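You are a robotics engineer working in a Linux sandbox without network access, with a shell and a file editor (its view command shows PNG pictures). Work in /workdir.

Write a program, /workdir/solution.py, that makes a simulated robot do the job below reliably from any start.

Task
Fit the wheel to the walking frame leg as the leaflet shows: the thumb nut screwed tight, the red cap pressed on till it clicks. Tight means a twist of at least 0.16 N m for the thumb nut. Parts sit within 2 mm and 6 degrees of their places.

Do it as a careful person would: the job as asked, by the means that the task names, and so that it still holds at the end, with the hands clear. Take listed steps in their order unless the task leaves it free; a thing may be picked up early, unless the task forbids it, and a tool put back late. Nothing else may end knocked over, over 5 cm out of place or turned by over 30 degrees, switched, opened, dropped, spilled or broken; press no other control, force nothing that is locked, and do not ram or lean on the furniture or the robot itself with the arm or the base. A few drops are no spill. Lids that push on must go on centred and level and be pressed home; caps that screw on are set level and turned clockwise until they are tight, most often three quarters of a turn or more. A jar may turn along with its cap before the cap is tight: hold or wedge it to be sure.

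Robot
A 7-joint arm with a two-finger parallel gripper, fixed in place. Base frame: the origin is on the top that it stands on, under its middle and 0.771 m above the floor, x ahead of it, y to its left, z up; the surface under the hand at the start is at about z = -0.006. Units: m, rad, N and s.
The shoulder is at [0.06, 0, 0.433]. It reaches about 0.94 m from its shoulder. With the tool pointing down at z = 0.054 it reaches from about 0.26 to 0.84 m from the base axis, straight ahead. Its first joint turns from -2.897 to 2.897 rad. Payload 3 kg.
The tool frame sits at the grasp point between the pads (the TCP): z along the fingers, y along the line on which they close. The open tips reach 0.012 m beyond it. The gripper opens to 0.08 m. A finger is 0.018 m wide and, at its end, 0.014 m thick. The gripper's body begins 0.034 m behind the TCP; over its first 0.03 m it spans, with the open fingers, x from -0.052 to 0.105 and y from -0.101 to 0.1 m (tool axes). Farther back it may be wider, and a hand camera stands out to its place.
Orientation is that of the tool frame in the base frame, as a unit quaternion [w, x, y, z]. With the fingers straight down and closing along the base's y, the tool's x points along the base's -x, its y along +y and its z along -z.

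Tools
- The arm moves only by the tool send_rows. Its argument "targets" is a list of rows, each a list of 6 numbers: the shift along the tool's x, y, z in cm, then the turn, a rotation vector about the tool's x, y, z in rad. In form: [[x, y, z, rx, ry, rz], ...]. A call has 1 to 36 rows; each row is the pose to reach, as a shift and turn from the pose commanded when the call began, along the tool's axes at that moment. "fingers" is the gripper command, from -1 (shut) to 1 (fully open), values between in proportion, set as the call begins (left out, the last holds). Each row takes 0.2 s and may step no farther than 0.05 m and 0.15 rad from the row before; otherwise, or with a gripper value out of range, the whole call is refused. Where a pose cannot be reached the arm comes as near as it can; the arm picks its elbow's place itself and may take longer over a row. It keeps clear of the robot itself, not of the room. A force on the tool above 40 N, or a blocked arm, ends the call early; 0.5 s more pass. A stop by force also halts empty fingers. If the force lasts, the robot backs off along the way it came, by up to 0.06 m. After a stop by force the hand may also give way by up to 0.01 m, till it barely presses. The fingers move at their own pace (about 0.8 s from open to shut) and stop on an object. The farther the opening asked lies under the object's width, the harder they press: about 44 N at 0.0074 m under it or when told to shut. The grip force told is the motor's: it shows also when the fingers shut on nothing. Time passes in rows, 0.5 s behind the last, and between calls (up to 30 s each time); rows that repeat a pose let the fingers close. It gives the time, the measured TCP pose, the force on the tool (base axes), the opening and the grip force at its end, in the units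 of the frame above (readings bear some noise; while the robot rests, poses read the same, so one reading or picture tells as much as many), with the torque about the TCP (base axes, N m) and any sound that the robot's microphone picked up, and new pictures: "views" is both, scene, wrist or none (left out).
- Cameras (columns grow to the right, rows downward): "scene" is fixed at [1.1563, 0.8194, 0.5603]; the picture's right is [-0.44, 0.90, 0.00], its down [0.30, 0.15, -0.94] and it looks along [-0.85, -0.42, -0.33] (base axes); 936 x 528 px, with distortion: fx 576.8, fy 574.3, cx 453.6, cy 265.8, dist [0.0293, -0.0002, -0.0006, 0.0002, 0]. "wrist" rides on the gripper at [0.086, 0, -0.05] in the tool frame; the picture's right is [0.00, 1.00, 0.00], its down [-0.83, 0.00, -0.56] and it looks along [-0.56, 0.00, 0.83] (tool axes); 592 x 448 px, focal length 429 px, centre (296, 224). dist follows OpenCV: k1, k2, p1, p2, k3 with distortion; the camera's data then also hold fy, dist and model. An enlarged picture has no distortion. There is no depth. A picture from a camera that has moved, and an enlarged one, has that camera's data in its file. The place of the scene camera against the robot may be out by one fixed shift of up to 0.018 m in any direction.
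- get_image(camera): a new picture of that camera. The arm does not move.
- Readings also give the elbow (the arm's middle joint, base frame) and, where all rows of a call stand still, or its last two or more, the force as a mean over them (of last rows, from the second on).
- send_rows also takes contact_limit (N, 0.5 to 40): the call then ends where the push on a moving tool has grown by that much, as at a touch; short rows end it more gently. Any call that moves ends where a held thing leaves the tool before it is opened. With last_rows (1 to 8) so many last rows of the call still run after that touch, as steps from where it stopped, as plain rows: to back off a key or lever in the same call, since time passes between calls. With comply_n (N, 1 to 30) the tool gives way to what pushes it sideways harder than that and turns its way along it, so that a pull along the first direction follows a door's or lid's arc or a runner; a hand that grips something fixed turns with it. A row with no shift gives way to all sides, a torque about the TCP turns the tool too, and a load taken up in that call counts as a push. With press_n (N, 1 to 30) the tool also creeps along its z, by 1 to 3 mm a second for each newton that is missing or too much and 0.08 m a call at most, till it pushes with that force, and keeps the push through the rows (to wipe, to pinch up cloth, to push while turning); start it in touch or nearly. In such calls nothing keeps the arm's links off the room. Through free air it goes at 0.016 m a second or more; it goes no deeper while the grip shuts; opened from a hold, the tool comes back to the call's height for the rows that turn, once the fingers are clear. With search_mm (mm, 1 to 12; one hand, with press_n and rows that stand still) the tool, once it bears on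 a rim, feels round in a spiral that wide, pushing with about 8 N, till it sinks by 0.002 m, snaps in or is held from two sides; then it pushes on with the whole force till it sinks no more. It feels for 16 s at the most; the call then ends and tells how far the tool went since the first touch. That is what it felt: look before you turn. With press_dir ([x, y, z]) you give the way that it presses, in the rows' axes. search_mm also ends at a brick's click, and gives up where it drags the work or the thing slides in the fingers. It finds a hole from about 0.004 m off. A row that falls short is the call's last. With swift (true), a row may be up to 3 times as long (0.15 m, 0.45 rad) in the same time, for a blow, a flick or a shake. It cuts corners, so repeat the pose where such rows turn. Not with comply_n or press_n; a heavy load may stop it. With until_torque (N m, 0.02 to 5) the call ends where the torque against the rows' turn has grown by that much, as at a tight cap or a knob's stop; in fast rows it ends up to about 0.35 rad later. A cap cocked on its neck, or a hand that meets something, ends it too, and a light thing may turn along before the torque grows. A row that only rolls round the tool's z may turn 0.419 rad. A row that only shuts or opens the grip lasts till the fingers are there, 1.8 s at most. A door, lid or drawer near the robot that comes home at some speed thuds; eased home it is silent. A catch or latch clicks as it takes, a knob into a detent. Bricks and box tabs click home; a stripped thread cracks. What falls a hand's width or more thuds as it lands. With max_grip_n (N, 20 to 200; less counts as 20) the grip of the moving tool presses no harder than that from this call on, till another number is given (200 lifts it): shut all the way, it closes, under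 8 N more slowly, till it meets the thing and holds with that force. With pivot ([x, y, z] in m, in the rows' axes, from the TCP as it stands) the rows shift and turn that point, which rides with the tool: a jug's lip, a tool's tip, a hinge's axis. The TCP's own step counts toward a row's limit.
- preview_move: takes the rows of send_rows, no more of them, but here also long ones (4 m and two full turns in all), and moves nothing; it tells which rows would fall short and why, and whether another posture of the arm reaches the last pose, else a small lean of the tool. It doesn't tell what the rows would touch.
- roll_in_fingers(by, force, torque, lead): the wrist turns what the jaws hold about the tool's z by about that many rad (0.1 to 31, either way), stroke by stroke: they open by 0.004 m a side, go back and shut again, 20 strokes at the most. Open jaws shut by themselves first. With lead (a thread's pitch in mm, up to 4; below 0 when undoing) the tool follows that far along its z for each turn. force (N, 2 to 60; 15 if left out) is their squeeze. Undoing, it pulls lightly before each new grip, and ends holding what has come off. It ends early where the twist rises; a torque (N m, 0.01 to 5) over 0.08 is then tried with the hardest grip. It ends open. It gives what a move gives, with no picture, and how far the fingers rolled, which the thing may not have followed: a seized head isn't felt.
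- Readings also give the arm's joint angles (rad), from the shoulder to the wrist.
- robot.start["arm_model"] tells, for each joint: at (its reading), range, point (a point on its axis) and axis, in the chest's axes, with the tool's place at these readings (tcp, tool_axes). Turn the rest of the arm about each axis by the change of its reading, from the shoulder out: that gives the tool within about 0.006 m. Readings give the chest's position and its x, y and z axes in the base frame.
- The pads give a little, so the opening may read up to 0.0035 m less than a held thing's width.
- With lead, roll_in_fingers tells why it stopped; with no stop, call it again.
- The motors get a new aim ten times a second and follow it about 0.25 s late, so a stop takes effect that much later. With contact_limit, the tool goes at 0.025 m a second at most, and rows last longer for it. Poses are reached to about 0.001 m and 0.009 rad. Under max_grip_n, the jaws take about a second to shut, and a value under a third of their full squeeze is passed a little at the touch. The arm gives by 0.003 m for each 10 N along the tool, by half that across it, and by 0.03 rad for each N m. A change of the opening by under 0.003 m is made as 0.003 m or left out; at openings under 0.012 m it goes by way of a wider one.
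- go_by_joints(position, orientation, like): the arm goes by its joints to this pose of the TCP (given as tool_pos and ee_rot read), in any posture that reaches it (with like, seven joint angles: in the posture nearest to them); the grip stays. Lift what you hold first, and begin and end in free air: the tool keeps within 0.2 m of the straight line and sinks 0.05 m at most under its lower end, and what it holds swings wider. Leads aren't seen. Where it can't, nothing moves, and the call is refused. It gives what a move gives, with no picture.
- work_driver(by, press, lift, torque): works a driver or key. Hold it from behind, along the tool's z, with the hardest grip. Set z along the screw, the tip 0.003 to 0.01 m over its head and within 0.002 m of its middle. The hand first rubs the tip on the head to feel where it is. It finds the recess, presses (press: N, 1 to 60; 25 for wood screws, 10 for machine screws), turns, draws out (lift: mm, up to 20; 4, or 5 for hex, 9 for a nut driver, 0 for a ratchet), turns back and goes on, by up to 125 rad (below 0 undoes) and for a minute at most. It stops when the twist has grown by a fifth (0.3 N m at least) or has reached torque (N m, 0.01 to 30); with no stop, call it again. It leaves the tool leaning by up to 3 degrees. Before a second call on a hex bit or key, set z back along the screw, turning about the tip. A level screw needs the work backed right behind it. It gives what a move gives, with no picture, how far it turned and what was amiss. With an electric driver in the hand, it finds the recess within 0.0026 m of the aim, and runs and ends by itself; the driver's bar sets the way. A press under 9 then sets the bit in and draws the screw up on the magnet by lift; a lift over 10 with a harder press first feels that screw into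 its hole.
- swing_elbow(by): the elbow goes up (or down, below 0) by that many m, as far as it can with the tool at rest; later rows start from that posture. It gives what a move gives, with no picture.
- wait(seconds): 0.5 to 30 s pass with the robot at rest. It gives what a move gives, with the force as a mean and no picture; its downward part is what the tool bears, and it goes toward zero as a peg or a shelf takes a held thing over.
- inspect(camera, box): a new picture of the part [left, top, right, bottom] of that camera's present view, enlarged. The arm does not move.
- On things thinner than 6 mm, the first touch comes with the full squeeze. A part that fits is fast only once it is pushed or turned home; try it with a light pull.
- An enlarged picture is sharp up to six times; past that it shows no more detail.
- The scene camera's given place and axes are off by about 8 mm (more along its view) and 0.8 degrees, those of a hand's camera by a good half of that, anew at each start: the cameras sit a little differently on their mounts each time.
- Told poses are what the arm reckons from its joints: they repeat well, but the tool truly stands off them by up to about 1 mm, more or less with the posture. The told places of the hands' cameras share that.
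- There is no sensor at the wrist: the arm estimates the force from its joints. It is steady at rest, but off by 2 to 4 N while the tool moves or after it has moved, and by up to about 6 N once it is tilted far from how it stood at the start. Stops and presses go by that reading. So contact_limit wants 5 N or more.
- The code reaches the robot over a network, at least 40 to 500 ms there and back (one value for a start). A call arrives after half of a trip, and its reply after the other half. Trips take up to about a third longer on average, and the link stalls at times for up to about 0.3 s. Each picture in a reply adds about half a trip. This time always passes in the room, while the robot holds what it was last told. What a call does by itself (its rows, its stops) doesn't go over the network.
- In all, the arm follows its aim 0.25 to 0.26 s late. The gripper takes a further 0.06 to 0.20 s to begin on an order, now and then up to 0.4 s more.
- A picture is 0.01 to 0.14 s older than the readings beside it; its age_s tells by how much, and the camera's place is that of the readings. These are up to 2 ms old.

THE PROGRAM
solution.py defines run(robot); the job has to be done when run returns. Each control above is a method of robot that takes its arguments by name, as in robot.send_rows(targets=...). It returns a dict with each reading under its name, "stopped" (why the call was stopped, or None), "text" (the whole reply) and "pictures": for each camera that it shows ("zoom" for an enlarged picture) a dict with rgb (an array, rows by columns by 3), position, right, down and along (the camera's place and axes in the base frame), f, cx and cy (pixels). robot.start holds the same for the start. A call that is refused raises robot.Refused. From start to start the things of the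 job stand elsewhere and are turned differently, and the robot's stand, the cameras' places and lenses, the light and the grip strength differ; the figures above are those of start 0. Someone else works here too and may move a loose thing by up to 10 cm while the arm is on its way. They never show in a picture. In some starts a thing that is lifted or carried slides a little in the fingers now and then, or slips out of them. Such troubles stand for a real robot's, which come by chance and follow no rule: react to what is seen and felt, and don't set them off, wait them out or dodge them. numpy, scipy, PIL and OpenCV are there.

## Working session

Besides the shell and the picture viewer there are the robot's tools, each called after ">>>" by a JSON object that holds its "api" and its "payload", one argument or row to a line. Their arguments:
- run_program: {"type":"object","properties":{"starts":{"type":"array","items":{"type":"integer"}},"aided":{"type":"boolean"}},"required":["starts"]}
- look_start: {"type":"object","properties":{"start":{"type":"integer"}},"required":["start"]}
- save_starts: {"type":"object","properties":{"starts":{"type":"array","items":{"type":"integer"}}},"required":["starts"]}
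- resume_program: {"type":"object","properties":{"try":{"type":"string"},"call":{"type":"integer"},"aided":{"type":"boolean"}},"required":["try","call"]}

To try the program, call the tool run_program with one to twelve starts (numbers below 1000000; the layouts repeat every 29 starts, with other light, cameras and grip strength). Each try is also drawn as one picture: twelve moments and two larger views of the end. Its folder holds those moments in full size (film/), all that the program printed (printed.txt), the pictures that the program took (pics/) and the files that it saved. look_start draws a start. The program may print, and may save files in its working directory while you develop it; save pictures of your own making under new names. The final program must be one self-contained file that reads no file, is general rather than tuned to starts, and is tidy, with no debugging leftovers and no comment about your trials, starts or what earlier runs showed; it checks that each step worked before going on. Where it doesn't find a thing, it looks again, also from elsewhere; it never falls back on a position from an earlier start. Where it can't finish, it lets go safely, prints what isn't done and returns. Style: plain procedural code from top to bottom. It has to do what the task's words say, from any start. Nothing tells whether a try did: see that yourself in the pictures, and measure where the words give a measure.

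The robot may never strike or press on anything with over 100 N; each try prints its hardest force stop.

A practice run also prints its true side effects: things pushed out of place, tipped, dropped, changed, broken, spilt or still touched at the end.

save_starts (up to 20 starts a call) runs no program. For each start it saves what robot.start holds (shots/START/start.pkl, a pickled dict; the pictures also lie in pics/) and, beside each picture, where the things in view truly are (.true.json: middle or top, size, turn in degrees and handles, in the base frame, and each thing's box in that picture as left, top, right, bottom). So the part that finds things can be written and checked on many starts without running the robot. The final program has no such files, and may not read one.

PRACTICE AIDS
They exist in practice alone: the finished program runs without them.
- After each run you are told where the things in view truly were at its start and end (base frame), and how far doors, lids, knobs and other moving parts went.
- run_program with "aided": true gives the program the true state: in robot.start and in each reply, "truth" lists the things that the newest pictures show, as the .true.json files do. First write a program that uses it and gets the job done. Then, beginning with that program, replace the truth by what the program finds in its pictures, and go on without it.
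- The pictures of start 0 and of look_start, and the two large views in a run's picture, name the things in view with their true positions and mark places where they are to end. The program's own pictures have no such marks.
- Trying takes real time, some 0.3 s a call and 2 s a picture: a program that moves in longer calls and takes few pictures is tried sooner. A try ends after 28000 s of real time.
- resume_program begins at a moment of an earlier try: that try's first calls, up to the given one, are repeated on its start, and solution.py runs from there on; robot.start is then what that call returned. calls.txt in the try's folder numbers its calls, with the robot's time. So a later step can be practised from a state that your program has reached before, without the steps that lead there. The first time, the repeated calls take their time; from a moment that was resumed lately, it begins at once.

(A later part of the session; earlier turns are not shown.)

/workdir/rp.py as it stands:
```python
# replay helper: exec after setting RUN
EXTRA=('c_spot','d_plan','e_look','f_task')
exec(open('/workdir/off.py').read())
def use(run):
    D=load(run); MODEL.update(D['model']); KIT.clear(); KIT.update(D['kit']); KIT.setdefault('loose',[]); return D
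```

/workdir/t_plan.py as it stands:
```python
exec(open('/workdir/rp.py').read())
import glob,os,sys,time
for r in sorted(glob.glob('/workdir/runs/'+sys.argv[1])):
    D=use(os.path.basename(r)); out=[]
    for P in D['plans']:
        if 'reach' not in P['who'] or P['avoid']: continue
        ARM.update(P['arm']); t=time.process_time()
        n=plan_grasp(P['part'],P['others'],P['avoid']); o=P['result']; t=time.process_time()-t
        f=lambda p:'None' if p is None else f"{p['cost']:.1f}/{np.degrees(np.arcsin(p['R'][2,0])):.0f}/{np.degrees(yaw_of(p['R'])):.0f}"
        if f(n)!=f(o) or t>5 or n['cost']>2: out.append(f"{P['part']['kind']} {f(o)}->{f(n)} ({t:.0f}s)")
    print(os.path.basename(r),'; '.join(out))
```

```bash
cd /workdir && (timeout 570 python3 t_plan.py '019*' > /tmp/a.txt & timeout 570 python3 t_plan.py '016*' > /tmp/b.txt; wait); cat /tmp/a.txt /tmp/b.txt | cut -c1-400; nproc; cat t_cov.py
```

```text
019_start12 bearing 0.5/0/165->0.3/0/-105 (0s); bearing 2.2/-26/60->2.0/-26/0 (3s); bearing 3.6/34/-158->2.6/34/-158 (4s); bearing 3.0/-25/57->2.9/37/162 (3s); bearing 3.5/34/-155->2.6/34/-155 (4s); bearing 2.6/-27/61->2.5/36/166 (3s); bearing 14.8/43/-166->3.0/43/-166 (4s); bearing 13.9/41/-156->2.7/41/-156 (4s); washer 0.8/0/15->0.7/0/-30 (0s); washer 0.8/0/5->0.8/0/-25 (0s)
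019_start18 spacer 0.5/0/180->0.4/0/-120 (0s); spacer 0.1/0/-173->0.1/0/-113 (0s); bearing 1.3/-6/171->0.5/1/-159 (0s); nut 0.8/-17/90->0.9/-17/90 (1s); bearing 1.4/0/165->0.4/-9/-30 (0s); bearing 0.9/-4/171->0.2/13/171 (0s); washer 0.9/0/30->0.8/0/0 (0s)
019_start31 bearing 0.1/0/-60->0.1/0/-75 (0s); bearing 0.4/0/180->0.0/0/-75 (0s); washer 0.9/0/-105->0.8/0/-105 (0s)
019_start32 spacer 0.4/0/165->0.3/0/-135 (0s); spacer 0.2/0/167->0.2/0/-133 (0s); bearing 1.3/0/150->1.0/0/-120 (0s); bearing 1.7/-2/160->0.6/16/146 (0s); cap 0.2/-9/-51->0.1/-1/-36 (0s); wheel 0.2/0/180->0.0/0/-60 (0s); bearing 1.0/0/150->0.8/0/150 (0s); washer 1.1/0/15->1.0/0/-30 (0s); nut 0.7/26/-105->0.6/26/-105 (0s)
019_start33 spacer 0.8/0/-75->0.7/0/-75 (1s); bearing 0.3/0/90->0.0/0/-105 (0s); bearing 0.1/0/90->0.1/-0/150 (0s); washer 0.8/0/-60->0.7/0/-90 (0s); washer 0.8/-0/-49->0.7/-0/-94 (0s); nut 0.3/9/-150->0.1/0/-90 (0s); nut 0.2/8/-144->0.0/-0/-144 (0s)
019_start34 spacer 0.3/0/30->0.3/0/75 (0s); spacer 0.2/0/6->0.1/0/66 (0s); bearing 0.1/0/45->0.1/0/75 (0s); nut 0.2/0/15->0.0/0/90 (0s); cap 0.2/0/60->0.1/0/60 (0s); bearing 0.0/0/60->0.0/0/75 (0s); washer 1.0/0/-120->0.9/0/-165 (0s); nut 0.3/0/15->0.1/0/180 (0s)
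019_start35 bearing 0.9/-9/105->0.7/-9/-90 (0s); bearing 1.1/-5/103->0.1/12/103 (0s); wheel 0.0/-8/-149->0.0/-8/-164 (0s); bearing 4.2/26/-120->0.7/9/135 (0s); bearing 0.1/0/135->0.0/0/-165 (0s); washer 1.1/0/-30->1.0/0/-75 (0s)
019_start36 bearing 1.0/9/135->0.5/-9/-45 (0s); bearing 2.8/34/-75->0.6/9/-75 (0s); bearing 0.0/0/-105->0.0/0/-75 (0s); washer 0.9/0/-15->0.8/0/-45 (0s); cap 0.2/0/135->0.1/0/-165 (0s); cap 0.1/-1/137->0.1/-0/-163 (0s)
016_start12 bearing 0.7/0/165->0.5/0/-30 (0s); bearing 0.2/0/166->0.1/-0/-119 (0s); bearing 2.8/-26/15->2.0/-26/0 (3s); bearing 3.6/-26/24->2.5/34/-156 (4s)
016_start15 spacer 0.9/-9/-45->1.0/-9/-45 (1s); bearing 0.7/0/135->0.0/0/-60 (0s); bearing 0.6/0/140->0.1/0/155 (0s); bearing 2.8/-26/15->1.7/-17/0 (3s); bearing 0.2/0/45->0.1/0/-45 (0s); washer 0.8/0/0->0.7/0/-30 (0s)
016_start16 spacer 0.1/0/-165->0.1/0/-120 (0s); spacer 0.1/0/-168->0.1/0/-123 (0s); bearing 0.1/0/-165->0.1/0/-120 (0s); washer 1.0/0/30->0.9/0/-105 (0s); nut 0.1/0/-60->0.1/0/-30 (0s)
016_start17 spacer 0.3/9/120->0.4/-9/-60 (0s); spacer 0.4/17/133->0.3/-8/-137 (0s); bearing 0.1/0/135->0.0/0/165 (0s); bearing 0.1/-0/130->0.1/-0/160 (0s); washer 0.9/0/-45->0.8/0/-90 (0s); nut 0.3/0/120->0.1/0/-90 (0s)
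016_start18 spacer 0.5/0/180->0.4/0/-120 (0s); spacer 0.1/0/-178->0.1/0/-118 (0s); bearing 0.9/-9/165->0.9/9/165 (0s); bearing 1.3/2/171->0.5/11/171 (0s)
016_start19 spacer 0.1/0/180->0.1/0/-150 (0s); bearing 0.3/0/0->0.2/0/-15 (0s); bearing 0.8/0/135->0.5/0/-150 (0s); bearing 1.0/-5/140->0.2/12/140 (0s); washer 1.0/0/0->0.9/0/-30 (0s); nut 0.3/0/150->0.0/0/-30 (0s)
016_start29 spacer 0.5/0/135->0.3/9/150 (0s); spacer 0.5/1/141->0.2/19/141 (0s); spacer 0.1/0/165->0.1/0/-150 (0s); bearing 0.1/0/-135->0.0/0/-135 (0s); nut 0.2/0/150->0.0/0/-135 (0s); bearing 0.8/-9/135->0.7/-9/-60 (0s); bearing 0.9/1/141->0.2/10/141 (0s); washer 1.1/0/0->1.0/0/-30 (0s); nut 0.3/0/150->0.0/0/-30 (0s); cap 0.2/0/165->0.0/0/-135 (0s)
016_start30 spacer 0.1/0/120->0.1/0/135 (0s); spacer 0.1/0/119->0.1/0/134 (0s); bearing 0.1/0/120->0.1/0/150 (0s); bearing 0.5/9/-150->0.5/9/165 (0s); washer 1.0/0/-45->0.8/0/-90 (0s); cap 0.3/0/105->0.1/0/165 (0s); cap 0.1/-0/102->0.1/-0/162 (0s)
2
exec(open('/workdir/rp.py').read())
import time
D=use(sys.argv[1]); kind=sys.argv[2]; wh=[body('wheel',on_axle(-49.7))] if len(sys.argv)>3 else []
KIT['leg_axes']=KIT['mat_axes']; KIT['loose']=[]; KIT['fitted']=wh
ARM.update(p=KIT['axle']['p']+UP*.06,R=hand(toward_robot()))
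t0=time.time()
us=eval(sys.argv[4]) if len(sys.argv)>4 else range(-120,121,15)
for v in range(75,-136,-15):
    row=''
    for u in us:
        p=KIT['axle']['p']+KIT['leg_axes']@[u*MM,v*MM,0]; p[2]=floor_under(p[None])[0]+size(kind,'height')/2
        r=SHAPES[kind]['radius']
        if any(np.hypot(max(a-u,u-b,0),max(abs(v)-h,0))<r-1 for a,b,h,_ in LEG): row+='    '; continue
        g=plan_grasp(body(kind,p),wh); row+=f"{g['cost']:4.1f}" if g else '  XX'
    print(f'{v:5d}',row,flush=True)
print(time.time()-t0)
```

>>> {"api": "run_program", "payload": {
  "starts": [43,45,46,47,48,58,59,60,61,62,67,70]
}}

```text
start 43: the program ran to its end; ended at 604 s after 357 calls; force stops 0; side effects: none; picture: runs/021_start43/film.png
truly, at the start (base frame, m): walking frame leg middle [0.381, 0.035, 0.052], turned -4.0 degrees; axle spacer middle [0.46, -0.062, 0.005], turned -57.0 degrees; ball bearing middle [0.288, -0.104, 0.001], turned -147.0 degrees; frame wheel middle [0.726, -0.003, 0.016], turned -4.0 degrees; ball bearing middle [0.362, -0.109, 0.001], turned -73.0 degrees; thick washer middle [0.595, -0.078, 0.008], turned -4.0 degrees; thumb nut middle [0.675, -0.108, 0.007], turned 21.0 degrees; axle cap middle [0.528, -0.077, 0.006], turned 18.0 degrees; wheel jig middle [0.506, -0.006, 0.008], turned -4.0 degrees; crusher lever middle [0.548, 0.213, 0.139], turned to 80.0 degrees (shut 0.0, open 80.0); tablet crusher middle [0.621, 0.208, 0.028], turned 86.0 degrees
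truly, at the end (base frame, m): walking frame leg middle [0.376, 0.035, 0.052], turned -4.0 degrees; ball bearing middle [0.503, 0.026, 0.072], turned -111.0 degrees; frame wheel middle [0.504, 0.026, 0.057], turned -4.0 degrees; thumb nut middle [0.503, 0.026, 0.088], turned 132.0 degrees; axle cap middle [0.503, 0.026, 0.103], turned 19.0 degrees; crusher lever middle [0.548, 0.213, 0.139], turned to 80.0 degrees (shut 0.0, open 80.0); wheel jig middle [0.506, -0.006, 0.008], turned -4.0 degrees; tablet crusher middle [0.621, 0.208, 0.028], turned 86.0 degrees; right hearing aid middle [0.46, 0.289, 0.004], turned -4.0 degrees; hearing aid dish middle [0.436, 0.291, 0.002], turned -4.0 degrees; left hearing aid middle [0.414, 0.293, 0.004], turned -4.0 degrees; tablet middle [0.79, 0.116, 0.002], turned 86.0 degrees; comb middle [0.272, 0.232, -0.002], turned -6.0 degrees; tablet middle [0.793, 0.156, 0.002], turned 86.0 degrees; sunday lid middle [0.761, 0.257, 0.019], turned to -0.0 degrees (shut 0.0, open 115.0); rechargeable battery middle [0.552, 0.373, 0.02], turned 86.0 degrees
truly, parts that move: crusher lever turns from 0 (shut) to 80 (open) degrees: 80 at the start, 80 to 80 on the way, 80 at the end; top hearing drawer slides from 0 (shut) to 380 (open) mm: 0 at the start, 0 to 0 on the way, 0 at the end; top tablet drawer slides from 0 (shut) to 380 (open) mm: 0 at the start, 0 to 0 on the way, 0 at the end; sunday lid turns from 0 (shut) to 115 (open) degrees: -0 at the start, -0 to -0 on the way, -0 at the end
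Done: the wheel is fitted, the nut is tight and the cap has clicked on.

start 45: the program ran to its end; ended at 636 s after 353 calls; force stops 1, the hardest at 40 N; side effects: none; picture: runs/021_start45/film.png
truly, at the start (base frame, m): walking frame leg middle [0.056, 0.487, 0.049], turned 75.0 degrees; axle spacer middle [0.186, 0.529, 0.001], turned -89.0 degrees; ball bearing middle [0.162, 0.462, -0.001], turned 55.0 degrees; frame wheel middle [0.188, 0.815, 0.012], turned 143.0 degrees; ball bearing middle [0.122, 0.369, -0.001], turned 75.0 degrees; thick washer middle [0.209, 0.679, 0.005], turned 75.0 degrees; thumb nut middle [0.152, 0.692, 0.003], turned 158.0 degrees; axle cap middle [0.165, 0.637, 0.003], turned -162.0 degrees; crusher lever middle [-0.087, 0.686, 0.136], turned to 80.0 degrees (shut 0.0, open 80.0); wheel leaflet middle [-0.494, 0.523, 0.472], turned 75.0 degrees; left hearing aid middle [-0.19, 0.57, 0.001], turned 75.0 degrees; toothbrush middle [-0.238, 0.429, 0.0], turned 79.0 degrees; hearing aid dish middle [-0.185, 0.591, -0.001], turned 75.0 degrees; comb middle [-0.158, 0.419, -0.006], turned 73.0 degrees; right hearing aid middle [-0.179, 0.614, 0.001], turned 75.0 degrees; hearing aid dryer start button middle [-0.318, 0.702, 0.05], slid to -0.0 (shut 0.0, open 0.003)
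truly, at the end (base frame, m): walking frame leg middle [0.055, 0.485, 0.049], turned 75.0 degrees; frame wheel middle [0.089, 0.61, 0.054], turned 143.0 degrees; ball bearing middle [0.089, 0.61, 0.069], turned 71.0 degrees; thumb nut middle [0.088, 0.61, 0.085], turned -53.0 degrees; axle cap middle [0.088, 0.61, 0.101], turned -162.0 degrees; crusher lever middle [-0.087, 0.686, 0.136], turned to 80.0 degrees (shut 0.0, open 80.0); wheel jig middle [0.121, 0.604, 0.005], turned 75.0 degrees; tablet crusher middle [-0.069, 0.757, 0.025], turned 165.0 degrees; right hearing aid middle [-0.179, 0.614, 0.001], turned 75.0 degrees; hearing aid dish middle [-0.185, 0.591, -0.001], turned 75.0 degrees; left hearing aid middle [-0.19, 0.57, 0.001], turned 75.0 degrees; tablet middle [0.053, 0.906, -0.002], turned 165.0 degrees; comb middle [-0.158, 0.419, -0.006], turned 73.0 degrees; tablet middle [0.014, 0.917, -0.002], turned 165.0 degrees; sunday lid middle [-0.091, 0.904, 0.015], turned to -0.0 degrees (shut 0.0, open 115.0); rechargeable battery middle [-0.244, 0.721, 0.017], turned 165.0 degrees
truly, parts that move: crusher lever turns from 0 (shut) to 80 (open) degrees: 80 at the start, 80 to 80 on the way, 80 at the end; hearing aid dryer start button slides from 0 (shut) to 3 (open) mm: -0 at the start, -0 to -0 on the way, -0 at the end; sunday lid turns from 0 (shut) to 115 (open) degrees: -0 at the start, -0 to -0 on the way, -0 at the end; top hearing drawer slides from 0 (shut) to 380 (open) mm: 37 at the start, 37 to 37 on the way, 37 at the end; top tablet drawer slides from 0 (shut) to 380 (open) mm: 0 at the start, 0 to 0 on the way, 0 at the end; middle tablet drawer slides from 0 (shut) to 380 (open) mm: 0 at the start, 0 to 0 on the way, 0 at the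 end
Done: the wheel is fitted, the nut is tight and the cap has clicked on.

start 46: the program ran to its end; ended at 705 s after 382 calls; force stops 0; side effects: none; picture: runs/021_start46/film.png
truly, at the start (base frame, m): walking frame leg middle [0.395, 0.029, 0.05], turned -5.0 degrees; axle spacer middle [0.515, -0.04, 0.002], turned 139.0 degrees; ball bearing middle [0.404, -0.074, 0.0], turned 162.0 degrees; frame wheel middle [0.806, -0.038, 0.013], turned -13.0 degrees; ball bearing middle [0.287, -0.059, 0.0], turned -5.0 degrees; thick washer middle [0.615, -0.091, 0.005], turned -5.0 degrees; thumb nut middle [0.681, -0.111, 0.003], turned -26.0 degrees; axle cap middle [0.6, 0.039, 0.003], turned -14.0 degrees; wheel jig middle [0.524, -0.016, 0.005], turned -5.0 degrees; crusher lever middle [0.569, 0.203, 0.136], turned to 80.0 degrees (shut 0.0, open 80.0); tablet crusher middle [0.642, 0.197, 0.025], turned 85.0 degrees
truly, at the end (base frame, m): walking frame leg middle [0.393, 0.029, 0.05], turned -5.0 degrees; frame wheel middle [0.525, 0.018, 0.056], turned -13.0 degrees; ball bearing middle [0.526, 0.018, 0.071], turned -10.0 degrees; thick washer middle [0.525, 0.017, 0.077], turned -5.0 degrees; thumb nut middle [0.525, 0.018, 0.088], turned -88.0 degrees; axle cap middle [0.525, 0.018, 0.104], turned -15.0 degrees; crusher lever middle [0.569, 0.203, 0.136], turned to 80.0 degrees (shut 0.0, open 80.0); wheel jig middle [0.524, -0.016, 0.005], turned -5.0 degrees; tablet crusher middle [0.642, 0.197, 0.025], turned 85.0 degrees; right hearing aid middle [0.482, 0.281, 0.001], turned -5.0 degrees; hearing aid dish middle [0.459, 0.283, -0.001], turned -5.0 degrees; left hearing aid middle [0.436, 0.285, 0.001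], turned -5.0 degrees; tablet middle [0.81, 0.103, -0.001], turned 85.0 degrees; comb middle [0.294, 0.226, -0.006], turned -7.0 degrees; tablet middle [0.813, 0.143, -0.001], turned 85.0 degrees; sunday lid middle [0.783, 0.244, 0.015], turned to -0.0 degrees (shut 0.0, open 115.0)
truly, parts that move: crusher lever turns from 0 (shut) to 80 (open) degrees: 80 at the start, 80 to 80 on the way, 80 at the end; sunday lid turns from 0 (shut) to 115 (open) degrees: -0 at the start, -0 to -0 on the way, -0 at the end; top hearing drawer slides from 0 (shut) to 380 (open) mm: 0 at the start, 0 to 0 on the way, 0 at the end; top tablet drawer slides from 0 (shut) to 380 (open) mm: 0 at the start, 0 to 0 on the way, 0 at the end
Done: the wheel is fitted, the nut is tight and the cap has clicked on.

start 47: the program ran to its end; ended at 748 s after 408 calls; force stops 0; side effects: none; picture: runs/021_start47/film.png
truly, at the start (base frame, m): walking frame leg middle [0.011, 0.394, 0.05], turned 81.0 degrees; axle spacer middle [0.16, 0.485, 0.0], turned 159.0 degrees; ball bearing middle [0.165, 0.391, -0.004], turned -42.0 degrees; frame wheel middle [0.128, 0.768, 0.012], turned 33.0 degrees; ball bearing middle [0.155, 0.344, -0.003], turned 79.0 degrees; thick washer middle [0.15, 0.61, 0.004], turned 81.0 degrees; thumb nut middle [0.021, 0.583, 0.002], turned 88.0 degrees; axle cap middle [0.096, 0.577, 0.002], turned -54.0 degrees; wheel jig middle [0.066, 0.523, 0.004], turned 81.0 degrees
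truly, at the end (base frame, m): walking frame leg middle [0.012, 0.392, 0.05], turned 81.0 degrees; frame wheel middle [0.032, 0.526, 0.055], turned 34.0 degrees; ball bearing middle [0.032, 0.526, 0.071], turned 79.0 degrees; thumb nut middle [0.032, 0.526, 0.088], turned -160.0 degrees; axle cap middle [0.032, 0.526, 0.105], turned -54.0 degrees; crusher lever middle [-0.149, 0.583, 0.134], turned to 80.0 degrees (shut 0.0, open 80.0); wheel jig middle [0.066, 0.523, 0.004], turned 81.0 degrees; tablet crusher middle [-0.138, 0.655, 0.023], turned 171.0 degrees; right hearing aid middle [-0.232, 0.502, -0.001], turned 81.0 degrees; hearing aid dish middle [-0.236, 0.478, -0.003], turned 81.0 degrees; left hearing aid middle [-0.239, 0.456, -0.001], turned 81.0 degrees; tablet middle [-0.032, 0.816, -0.003], turned 171.0 degrees; tablet middle [-0.072, 0.822, -0.003], turned 171.0 degrees; comb middle [-0.191, 0.31, -0.007], turned 79.0 degrees; sunday lid middle [-0.175, 0.799, 0.014], turned to -0.0 degrees (shut 0.0, open 115.0); tablet middle [-0.025, 0.861, -0.003], turned 171.0 degrees
truly, parts that move: crusher lever turns from 0 (shut) to 80 (open) degrees: 80 at the start, 80 to 80 on the way, 80 at the end; sunday lid turns from 0 (shut) to 115 (open) degrees: -0 at the start, -0 to -0 on the way, -0 at the end; top hearing drawer slides from 0 (shut) to 380 (open) mm: 0 at the start, 0 to 0 on the way, 0 at the end; top tablet drawer slides from 0 (shut) to 380 (open) mm: 66.4 at the start, 66.4 to 66.4 on the way, 66.4 at the end
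Done: the wheel is fitted, the nut is tight and the cap has clicked on.

start 48: the program ran to its end; ended at 650 s after 369 calls; force stops 0; side effects: none; picture: runs/021_start48/film.png
truly, at the start (base frame, m): walking frame leg middle [0.156, 0.285, 0.052], turned 51.0 degrees; axle spacer middle [0.292, 0.277, 0.003], turned 19.0 degrees; ball bearing middle [0.276, 0.197, 0.0], turned -27.0 degrees; frame wheel middle [0.429, 0.578, 0.015], turned -111.0 degrees; ball bearing middle [0.227, 0.209, 0.001], turned 5.0 degrees; thick washer middle [0.382, 0.4, 0.007], turned 51.0 degrees; thumb nut middle [0.462, 0.442, 0.005], turned 176.0 degrees; axle cap middle [0.325, 0.378, 0.004], turned 0.0 degrees; crusher lever middle [0.111, 0.528, 0.137], turned to 80.0 degrees (shut 0.0, open 80.0); tablet crusher middle [0.158, 0.585, 0.026], turned 141.0 degrees; wheel jig middle [0.267, 0.367, 0.007], turned 51.0 degrees; sunday lid middle [0.198, 0.727, 0.017], turned to -0.0 degrees (shut 0.0, open 115.0); hearing aid dish middle [-0.016, 0.482, 0.0], turned 51.0 degrees; left hearing aid middle [-0.031, 0.464, 0.002], turned 51.0 degrees; tablet middle [0.33, 0.67, 0.0], turned 141.0 degrees; rechargeable battery middle [0.002, 0.647, 0.018], turned 141.0 degrees
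truly, at the end (base frame, m): walking frame leg middle [0.155, 0.284, 0.052], turned 51.0 degrees; ball bearing middle [0.241, 0.388, 0.073], turned -23.0 degrees; frame wheel middle [0.24, 0.388, 0.058], turned -110.0 degrees; thumb nut middle [0.24, 0.388, 0.09], turned 140.0 degrees; axle cap middle [0.24, 0.388, 0.106], turned 0.0 degrees; crusher lever middle [0.111, 0.528, 0.137], turned to 80.0 degrees (shut 0.0, open 80.0); wheel jig middle [0.267, 0.367, 0.007], turned 51.0 degrees; tablet crusher middle [0.158, 0.585, 0.026], turned 141.0 degrees; right hearing aid middle [-0.002, 0.5, 0.002], turned 51.0 degrees; hearing aid dish middle [-0.016, 0.482, 0.0], turned 51.0 degrees; left hearing aid middle [-0.031, 0.464, 0.002], turned 51.0 degrees; tablet middle [0.33, 0.67, 0.0], turned 141.0 degrees; tablet middle [0.299, 0.695, 0.0], turned 141.0 degrees; comb middle [-0.063, 0.313, -0.004], turned 49.0 degrees; sunday lid middle [0.198, 0.727, 0.017], turned to -0.0 degrees (shut 0.0, open 115.0); rechargeable battery middle [-0.017, 0.624, 0.018], turned 141.0 degrees
truly, parts that move: crusher lever turns from 0 (shut) to 80 (open) degrees: 80 at the start, 80 to 80 on the way, 80 at the end; sunday lid turns from 0 (shut) to 115 (open) degrees: -0 at the start, -0 to -0 on the way, -0 at the end; top hearing drawer slides from 0 (shut) to 380 (open) mm: 0 at the start, 0 to 0 on the way, 0 at the end; top tablet drawer slides from 0 (shut) to 380 (open) mm: 0 at the start, 0 to 0 on the way, 0 at the end
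Done: the wheel is fitted, the nut is tight and the cap has clicked on.

start 58: the program ran to its end; ended at 552 s after 329 calls; force stops 0; side effects: none; picture: runs/021_start58/film.png
truly, at the start (base frame, m): walking frame leg middle [0.189, 0.331, 0.051], turned 51.0 degrees; axle spacer middle [0.328, 0.276, 0.002], turned 38.0 degrees; ball bearing middle [0.258, 0.263, 0.002], turned -92.0 degrees; frame wheel middle [0.442, 0.624, 0.015], turned -35.0 degrees; ball bearing middle [0.3, 0.232, 0.0], turned 43.0 degrees; thick washer middle [0.408, 0.441, 0.007], turned 51.0 degrees; thumb nut middle [0.393, 0.366, 0.005], turned 123.0 degrees; axle cap middle [0.49, 0.504, 0.005], turned -29.0 degrees
truly, at the end (base frame, m): walking frame leg middle [0.189, 0.329, 0.051], turned 51.0 degrees; frame wheel middle [0.271, 0.429, 0.056], turned -35.0 degrees; ball bearing middle [0.271, 0.43, 0.071], turned 43.0 degrees; thumb nut middle [0.271, 0.429, 0.088], turned -169.0 degrees; axle cap middle [0.271, 0.429, 0.103], turned -28.0 degrees; crusher lever middle [0.142, 0.571, 0.138], turned to 80.0 degrees (shut 0.0, open 80.0); wheel jig middle [0.297, 0.41, 0.007], turned 51.0 degrees; tablet crusher middle [0.188, 0.628, 0.027], turned 141.0 degrees; hearing aid dish middle [0.014, 0.525, 0.001], turned 51.0 degrees; tablet middle [0.361, 0.713, 0.001], turned 141.0 degrees; left hearing aid middle [0.0, 0.507, 0.003], turned 51.0 degrees; tablet middle [0.33, 0.738, 0.001], turned 141.0 degrees; sunday lid middle [0.229, 0.77, 0.018], turned to -0.0 degrees (shut 0.0, open 115.0); tablet middle [0.389, 0.748, 0.001], turned 141.0 degrees; comb middle [-0.033, 0.357, -0.003], turned 49.0 degrees; tablet counting tray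 middle [0.374, 0.76, -0.001], turned 51.0 degrees
truly, parts that move: crusher lever turns from 0 (shut) to 80 (open) degrees: 80 at the start, 80 to 80 on the way, 80 at the end; sunday lid turns from 0 (shut) to 115 (open) degrees: -0 at the start, -0 to -0 on the way, -0 at the end; top hearing drawer slides from 0 (shut) to 380 (open) mm: 47 at the start, 47 to 47 on the way, 47 at the end; top tablet drawer slides from 0 (shut) to 380 (open) mm: 59.3 at the start, 59.3 to 59.3 on the way, 59.3 at the end; saturday lid turns from 0 (shut) to 115 (open) degrees: -0 at the start, -0 to -0 on the way, -0 at the end; friday lid turns from 0 (shut) to 115 (open) degrees: -0 at the start, -0 to -0 on the way, -0 at the end; thursday lid turns from 0 (shut) to 115 (open) degrees: -0 at the start, -0 to -0 on the way, -0 at the end; wednesday lid turns from 0 (shut) to 115 (open) degrees: -0 at the start, -0 to -0 on the way, -0 at the end
Done: the wheel is fitted, the nut is tight and the cap has clicked on.

start 59: the program ran to its end; ended at 563 s after 339 calls; force stops 0; side effects: none; picture: runs/021_start59/film.png
truly, at the start (base frame, m): walking frame leg middle [0.394, 0.029, 0.05], turned -4.0 degrees; axle spacer middle [0.496, -0.094, 0.001], turned -55.0 degrees; ball bearing middle [0.341, -0.082, -0.001], turned 161.0 degrees; frame wheel middle [0.782, -0.003, 0.013], turned 8.0 degrees; ball bearing middle [0.287, -0.06, -0.001], turned -4.0 degrees; thick washer middle [0.615, -0.09, 0.005], turned -4.0 degrees; thumb nut middle [0.614, -0.001, 0.003], turned 162.0 degrees; axle cap middle [0.674, -0.122, 0.003], turned 122.0 degrees; crusher lever middle [0.567, 0.204, 0.136], turned to 80.0 degrees (shut 0.0, open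 80.0); wheel leaflet middle [0.334, 0.575, 0.472], turned -4.0 degrees; left hearing aid middle [0.434, 0.285, 0.001], turned -4.0 degrees; right hearing aid middle [0.48, 0.281, 0.001], turned -4.0 degrees; hearing aid dish middle [0.457, 0.283, -0.001], turned -4.0 degrees; ultraviolet sanitiser start button middle [0.338, 0.432, 0.05], slid to -0.0 (shut 0.0, open 0.003); hearing aid dryer start button middle [0.542, 0.434, 0.05], slid to -0.0 (shut 0.0, open 0.003); comb middle [0.292, 0.226, -0.006], turned -6.0 degrees
truly, at the end (base frame, m): walking frame leg middle [0.393, 0.029, 0.05], turned -5.0 degrees; frame wheel middle [0.525, 0.018, 0.055], turned 8.0 degrees; ball bearing middle [0.525, 0.018, 0.071], turned -3.0 degrees; thumb nut middle [0.525, 0.018, 0.087], turned 165.0 degrees; axle cap middle [0.525, 0.018, 0.103], turned 122.0 degrees; crusher lever middle [0.567, 0.204, 0.136], turned to 80.0 degrees (shut 0.0, open 80.0); wheel jig middle [0.524, -0.015, 0.005], turned -4.0 degrees; tablet crusher middle [0.641, 0.199, 0.025], turned 86.0 degrees; hearing aid dish middle [0.457, 0.283, -0.001], turned -4.0 degrees; tablet middle [0.809, 0.105, -0.002], turned 86.0 degrees; tablet middle [0.812, 0.145, -0.002], turned 86.0 degrees; comb middle [0.292, 0.226, -0.006], turned -6.0 degrees; sunday lid middle [0.781, 0.246, 0.015], turned to -0.0 degrees (shut 0.0, open 115.0); rechargeable battery middle [0.573, 0.364, 0.017], turned 86.0 degrees; tablet middle [0.854, 0.102, -0.002], turned 86.0 degrees; rechargeable battery middle [0.603, 0.362, 0.017], turned 86.0 degrees
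truly, parts that move: crusher lever turns from 0 (shut) to 80 (open) degrees: 80 at the start, 80 to 80 on the way, 80 at the end; ultraviolet sanitiser start button slides from 0 (shut) to 3 (open) mm: -0 at the start, -0 to -0 on the way, -0 at the end; hearing aid dryer start button slides from 0 (shut) to 3 (open) mm: -0 at the start, -0 to -0 on the way, -0 at the end; sunday lid turns from 0 (shut) to 115 (open) degrees: -0 at the start, -0 to -0 on the way, -0 at the end; top hearing drawer slides from 0 (shut) to 380 (open) mm: 47 at the start, 47 to 47 on the way, 47 at the end; saturday lid turns from 0 (shut) to 115 (open) degrees: -0 at the start, -0 to -0 on the way, -0 at the end; top tablet drawer slides from 0 (shut) to 380 (open) mm: 28.5 at the start, 28.5 to 28.5 on the way, 28.5 at the end; monday lid turns from 0 (shut) to 115 (open) degrees: -0 at the start, -0 to -0 on the way, -0 at the end
Done: the wheel is fitted, the nut is tight and the cap has clicked on.

start 60: the program ran to its end; ended at 545 s after 330 calls; force stops 0; side effects: none; picture: runs/021_start60/film.png
truly, at the start (base frame, m): walking frame leg middle [0.03, 0.406, 0.05], turned 75.0 degrees; axle spacer middle [0.154, 0.519, 0.001], turned -173.0 degrees; ball bearing middle [0.116, 0.35, -0.001], turned 75.0 degrees; frame wheel middle [0.219, 0.793, 0.013], turned -23.0 degrees; ball bearing middle [0.154, 0.327, -0.001], turned 108.0 degrees; thick washer middle [0.187, 0.603, 0.005], turned 75.0 degrees; thumb nut middle [0.145, 0.68, 0.003], turned 6.0 degrees; axle cap middle [0.047, 0.718, 0.002], turned -152.0 degrees; wheel jig middle [0.096, 0.526, 0.005], turned 75.0 degrees; crusher lever middle [-0.112, 0.608, 0.135], turned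 to 80.0 degrees (shut 0.0, open 80.0); comb middle [-0.181, 0.34, -0.006], turned 73.0 degrees; left hearing aid middle [-0.215, 0.49, 0.0], turned 75.0 degrees; hearing aid dish middle [-0.209, 0.512, -0.002], turned 75.0 degrees; tablet crusher middle [-0.094, 0.679, 0.024], turned 165.0 degrees; toothbrush middle [-0.261, 0.349, 0.0], turned 79.0 degrees
truly, at the end (base frame, m): walking frame leg middle [0.03, 0.406, 0.05], turned 75.0 degrees; frame wheel middle [0.064, 0.534, 0.055], turned -24.0 degrees; ball bearing middle [0.064, 0.535, 0.071], turned 118.0 degrees; thumb nut middle [0.064, 0.535, 0.087], turned -30.0 degrees; axle cap middle [0.064, 0.535, 0.104], turned -152.0 degrees; crusher lever middle [-0.112, 0.608, 0.135], turned to 80.0 degrees (shut 0.0, open 80.0); wheel jig middle [0.096, 0.526, 0.005], turned 75.0 degrees; tablet crusher middle [-0.094, 0.679, 0.024], turned 165.0 degrees; right hearing aid middle [-0.203, 0.535, 0.0], turned 75.0 degrees; hearing aid dish middle [-0.209, 0.512, -0.002], turned 75.0 degrees; left hearing aid middle [-0.215, 0.49, 0.0], turned 75.0 degrees; tablet middle [0.028, 0.828, -0.002], turned 165.0 degrees; comb middle [-0.181, 0.34, -0.006], turned 73.0 degrees; tablet middle [-0.011, 0.838, -0.002], turned 165.0 degrees; sunday lid middle [-0.116, 0.825, 0.015], turned to -0.0 degrees (shut 0.0, open 115.0); rechargeable battery middle [-0.269, 0.641, 0.016], turned 165.0 degrees
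truly, parts that move: crusher lever turns from 0 (shut) to 80 (open) degrees: 80 at the start, 80 to 80 on the way, 80 at the end; sunday lid turns from 0 (shut) to 115 (open) degrees: -0 at the start, -0 to -0 on the way, -0 at the end; top hearing drawer slides from 0 (shut) to 380 (open) mm: 0 at the start, 0 to 0 on the way, 0 at the end; top tablet drawer slides from 0 (shut) to 380 (open) mm: 0 at the start, 0 to 0 on the way, 0 at the end
Done: the wheel is fitted, the nut is tight and the cap has clicked on.

start 61: the program ran to its end; ended at 394 s after 331 calls; force stops 0; side effects: none; picture: runs/021_start61/film.png
truly, at the start (base frame, m): walking frame leg middle [0.152, 0.355, 0.049], turned 56.0 degrees; axle spacer middle [0.294, 0.341, 0.002], turned -9.0 degrees; ball bearing middle [0.228, 0.201, -0.004], turned -25.0 degrees; frame wheel middle [0.452, 0.608, 0.013], turned -22.0 degrees; ball bearing middle [0.246, 0.246, 0.0], turned 123.0 degrees; thick washer middle [0.358, 0.485, 0.006], turned 56.0 degrees; thumb nut middle [0.28, 0.523, 0.004], turned -112.0 degrees; axle cap middle [0.29, 0.451, 0.004], turned 174.0 degrees; crusher lever middle [0.081, 0.589, 0.137], turned to 80.0 degrees (shut 0.0, open 80.0); wheel jig middle [0.251, 0.444, 0.006], turned 56.0 degrees; tablet crusher middle [0.122, 0.65, 0.026], turned 146.0 degrees; right hearing aid middle [-0.029, 0.55, 0.002], turned 56.0 degrees; hearing aid dish middle [-0.042, 0.531, 0.0], turned 56.0 degrees; comb middle [-0.073, 0.359, -0.005], turned 54.0 degrees
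truly, at the end (base frame, m): walking frame leg middle [0.152, 0.354, 0.049], turned 56.0 degrees; ball bearing middle [0.224, 0.46, 0.069], turned -22.0 degrees; frame wheel middle [0.224, 0.46, 0.054], turned -22.0 degrees; thick washer middle [0.345, 0.482, 0.003], turned 62.0 degrees; thumb nut middle [0.3, 0.564, 0.004], turned -112.0 degrees; axle cap middle [0.35, 0.437, 0.004], turned 174.0 degrees; wheel jig middle [0.251, 0.444, 0.006], turned 56.0 degrees; crusher lever middle [0.081, 0.589, 0.137], turned to 80.0 degrees (shut 0.0, open 80.0); tablet crusher middle [0.122, 0.65, 0.026], turned 146.0 degrees; tablet middle [0.285, 0.751, -0.001], turned 146.0 degrees; tablet middle [0.252, 0.773, -0.001], turned 146.0 degrees; tablet middle [0.31, 0.789, -0.001], turned 146.0 degrees; tablet counting tray middle [0.294, 0.8, -0.002], turned 56.0 degrees; tablet middle [0.277, 0.811, -0.001], turned 146.0 degrees; tablet middle [0.335, 0.826, -0.001], turned 146.0 degrees; sunday lid middle [0.148, 0.796, 0.016], turned to -0.0 degrees (shut 0.0, open 115.0)
truly, parts that move: crusher lever turns from 0 (shut) to 80 (open) degrees: 80 at the start, 80 to 80 on the way, 80 at the end; top hearing drawer slides from 0 (shut) to 380 (open) mm: 0 at the start, 0 to 0 on the way, 0 at the end; top tablet drawer slides from 0 (shut) to 380 (open) mm: 0 at the start, 0 to 0 on the way, 0 at the end; sunday lid turns from 0 (shut) to 115 (open) degrees: -0 at the start, -0 to -0 on the way, -0 at the end
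Not done: there is no free place for the washer. Still to fit: washer, nut, cap.

start 62: the program ran to its end; ended at 540 s after 339 calls; force stops 0; side effects: none; picture: runs/021_start62/film.png
truly, at the start (base frame, m): walking frame leg middle [0.364, 0.019, 0.051], turned -11.0 degrees; axle spacer middle [0.514, 0.056, 0.001], turned 113.0 degrees; ball bearing middle [0.301, -0.107, -0.001], turned 158.0 degrees; frame wheel middle [0.724, -0.063, 0.013], turned -11.0 degrees; ball bearing middle [0.309, 0.122, -0.005], turned -98.0 degrees; thick washer middle [0.576, -0.126, 0.005], turned -11.0 degrees; thumb nut middle [0.667, -0.152, 0.003], turned 143.0 degrees; axle cap middle [0.621, -0.061, 0.002], turned 7.0 degrees; crusher lever middle [0.558, 0.173, 0.135], turned to 80.0 degrees (shut 0.0, open 80.0); right hearing aid middle [0.479, 0.259, 0.0], turned -11.0 degrees; left hearing aid middle [0.434, 0.268, 0.0], turned -11.0 degrees; tablet crusher middle [0.63, 0.16, 0.024], turned 79.0 degrees; wheel jig middle [0.491, -0.04, 0.005], turned -11.0 degrees; hearing aid dish middle [0.456, 0.264, -0.002], turned -11.0 degrees; comb middle [0.286, 0.224, -0.006], turned 167.0 degrees; rechargeable battery middle [0.581, 0.332, 0.016], turned 79.0 degrees
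truly, at the end (base frame, m): walking frame leg middle [0.364, 0.019, 0.051], turned -11.0 degrees; frame wheel middle [0.497, -0.007, 0.056], turned -10.0 degrees; ball bearing middle [0.497, -0.007, 0.072], turned -97.0 degrees; thumb nut middle [0.497, -0.006, 0.089], turned 72.0 degrees; axle cap middle [0.497, -0.006, 0.106], turned 7.0 degrees; crusher lever middle [0.558, 0.173, 0.135], turned to 80.0 degrees (shut 0.0, open 80.0); wheel jig middle [0.492, -0.04, 0.005], turned -11.0 degrees; tablet crusher middle [0.63, 0.16, 0.024], turned 79.0 degrees; right hearing aid middle [0.479, 0.259, 0.0], turned -11.0 degrees; hearing aid dish middle [0.456, 0.264, -0.002], turned -11.0 degrees; left hearing aid middle [0.434, 0.268, 0.0], turned -11.0 degrees; tablet middle [0.788, 0.049, -0.002], turned 79.0 degrees; comb middle [0.286, 0.224, -0.006], turned 167.0 degrees; tablet middle [0.795, 0.089, -0.002], turned 79.0 degrees; rechargeable battery middle [0.581, 0.332, 0.016], turned 79.0 degrees; sunday lid middle [0.775, 0.193, 0.014], turned to -0.0 degrees (shut 0.0, open 115.0)
truly, parts that move: crusher lever turns from 0 (shut) to 80 (open) degrees: 80 at the start, 80 to 80 on the way, 80 at the end; top hearing drawer slides from 0 (shut) to 380 (open) mm: 0 at the start, 0 to 0 on the way, 0 at the end; top tablet drawer slides from 0 (shut) to 380 (open) mm: 61.4 at the start, 61.4 to 61.4 on the way, 61.4 at the end; sunday lid turns from 0 (shut) to 115 (open) degrees: -0 at the start, -0 to -0 on the way, -0 at the end; ultraviolet sanitiser start button slides from 0 (shut) to 3 (open) mm: -0 at the start, -0 to -0 on the way, -0 at the end
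Done: the wheel is fitted, the nut is tight and the cap has clicked on.

start 67: the program ran to its end; ended at 681 s after 356 calls; force stops 0; side effects: none; picture: runs/021_start67/film.png
truly, at the start (base frame, m): walking frame leg middle [0.061, 0.393, 0.052], turned 75.0 degrees; axle spacer middle [0.21, 0.491, 0.004], turned 3.0 degrees; ball bearing middle [0.145, 0.339, 0.002], turned 75.0 degrees; frame wheel middle [0.208, 0.755, 0.015], turned -90.0 degrees; ball bearing middle [0.193, 0.323, 0.0], turned 4.0 degrees; thick washer middle [0.215, 0.586, 0.008], turned 75.0 degrees; thumb nut middle [0.131, 0.644, 0.006], turned 155.0 degrees; axle cap middle [0.114, 0.561, 0.005], turned -55.0 degrees; wheel jig middle [0.126, 0.511, 0.008], turned 75.0 degrees; crusher lever middle [-0.082, 0.593, 0.138], turned to 80.0 degrees (shut 0.0, open 80.0)
truly, at the end (base frame, m): walking frame leg middle [0.06, 0.391, 0.052], turned 75.0 degrees; ball bearing middle [0.094, 0.517, 0.072], turned 76.0 degrees; frame wheel middle [0.094, 0.517, 0.057], turned -89.0 degrees; thumb nut middle [0.094, 0.517, 0.088], turned -55.0 degrees; axle cap middle [0.094, 0.517, 0.104], turned -55.0 degrees; crusher lever middle [-0.082, 0.593, 0.138], turned to 80.0 degrees (shut 0.0, open 80.0); wheel jig middle [0.126, 0.511, 0.008], turned 75.0 degrees; tablet crusher middle [-0.063, 0.664, 0.027], turned 165.0 degrees; right hearing aid middle [-0.173, 0.521, 0.003], turned 75.0 degrees; hearing aid dish middle [-0.179, 0.498, 0.001], turned 75.0 degrees; left hearing aid middle [-0.185, 0.476, 0.003], turned 75.0 degrees; tablet middle [0.059, 0.813, 0.001], turned 165.0 degrees; tablet middle [0.02, 0.823, 0.001], turned 165.0 degrees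; comb middle [-0.152, 0.326, -0.003], turned 73.0 degrees; sunday lid middle [-0.085, 0.81, 0.018], turned to -0.0 degrees (shut 0.0, open 115.0); rechargeable battery middle [-0.238, 0.627, 0.019], turned 165.0 degrees
truly, parts that move: crusher lever turns from 0 (shut) to 80 (open) degrees: 80 at the start, 80 to 80 on the way, 80 at the end; top hearing drawer slides from 0 (shut) to 380 (open) mm: 52.5 at the start, 52.5 to 52.5 on the way, 52.5 at the end; top tablet drawer slides from 0 (shut) to 380 (open) mm: 0 at the start, 0 to 0 on the way, 0 at the end; sunday lid turns from 0 (shut) to 115 (open) degrees: -0 at the start, -0 to -0 on the way, -0 at the end
Done: the wheel is fitted, the nut is tight and the cap has clicked on.

start 70: the program ran to its end; ended at 855 s after 530 calls; force stops 0; side effects: none; picture: runs/021_start70/film.png
truly, at the start (base frame, m): walking frame leg middle [0.15, 0.343, 0.05], turned 54.0 degrees; axle spacer middle [0.111, 0.475, -0.004], turned 53.0 degrees; ball bearing middle [0.237, 0.238, -0.002], turned -63.0 degrees; frame wheel middle [0.4, 0.602, 0.012], turned -114.0 degrees; ball bearing middle [0.17, 0.204, -0.002], turned 54.0 degrees; thick washer middle [0.37, 0.47, 0.004], turned 54.0 degrees; thumb nut middle [0.328, 0.493, 0.002], turned -49.0 degrees; axle cap middle [0.233, 0.554, 0.002], turned -113.0 degrees; crusher lever middle [0.093, 0.584, 0.134], turned to 80.0 degrees (shut 0.0, open 80.0); wheel jig middle [0.257, 0.431, 0.004], turned 54.0 degrees; right hearing aid middle [-0.018, 0.55, -0.001], turned 54.0 degrees; tablet crusher middle [0.136, 0.643, 0.023], turned 144.0 degrees; hearing aid dish middle [-0.032, 0.531, -0.003], turned 54.0 degrees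; comb middle [-0.07, 0.36, -0.007], turned 52.0 degrees; rechargeable battery middle [-0.04, 0.672, 0.015], turned 144.0 degrees; rechargeable battery middle [-0.022, 0.697, 0.015], turned 144.0 degrees
truly, at the end (base frame, m): walking frame leg middle [0.151, 0.343, 0.05], turned 54.0 degrees; frame wheel middle [0.23, 0.452, 0.055], turned -114.0 degrees; ball bearing middle [0.229, 0.452, 0.071], turned 61.0 degrees; thumb nut middle [0.229, 0.452, 0.087], turned 174.0 degrees; axle cap middle [0.229, 0.452, 0.104], turned -112.0 degrees; crusher lever middle [0.093, 0.584, 0.134], turned to 80.0 degrees (shut 0.0, open 80.0); wheel jig middle [0.257, 0.431, 0.004], turned 54.0 degrees; tablet crusher middle [0.136, 0.643, 0.023], turned 144.0 degrees; right hearing aid middle [-0.018, 0.55, -0.001], turned 54.0 degrees; hearing aid dish middle [-0.032, 0.531, -0.003], turned 54.0 degrees; left hearing aid middle [-0.045, 0.512, -0.001], turned 54.0 degrees; tablet middle [0.304, 0.737, -0.003], turned 144.0 degrees; tablet middle [0.272, 0.761, -0.003], turned 144.0 degrees; comb middle [-0.07, 0.36, -0.007], turned 52.0 degrees; sunday lid middle [0.169, 0.787, 0.014], turned to -0.0 degrees (shut 0.0, open 115.0); rechargeable battery middle [-0.04, 0.672, 0.015], turned 144.0 degrees
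truly, parts that move: crusher lever turns from 0 (shut) to 80 (open) degrees: 80 at the start, 80 to 80 on the way, 80 at the end; top hearing drawer slides from 0 (shut) to 380 (open) mm: 54.3 at the start, 54.3 to 54.3 on the way, 54.3 at the end; top tablet drawer slides from 0 (shut) to 380 (open) mm: 0 at the start, 0 to 0 on the way, 0 at the end; sunday lid turns from 0 (shut) to 115 (open) degrees: -0 at the start, -0 to -0 on the way, -0 at the end
Done: the wheel is fitted, the nut is tight and the cap has clicked on.
```

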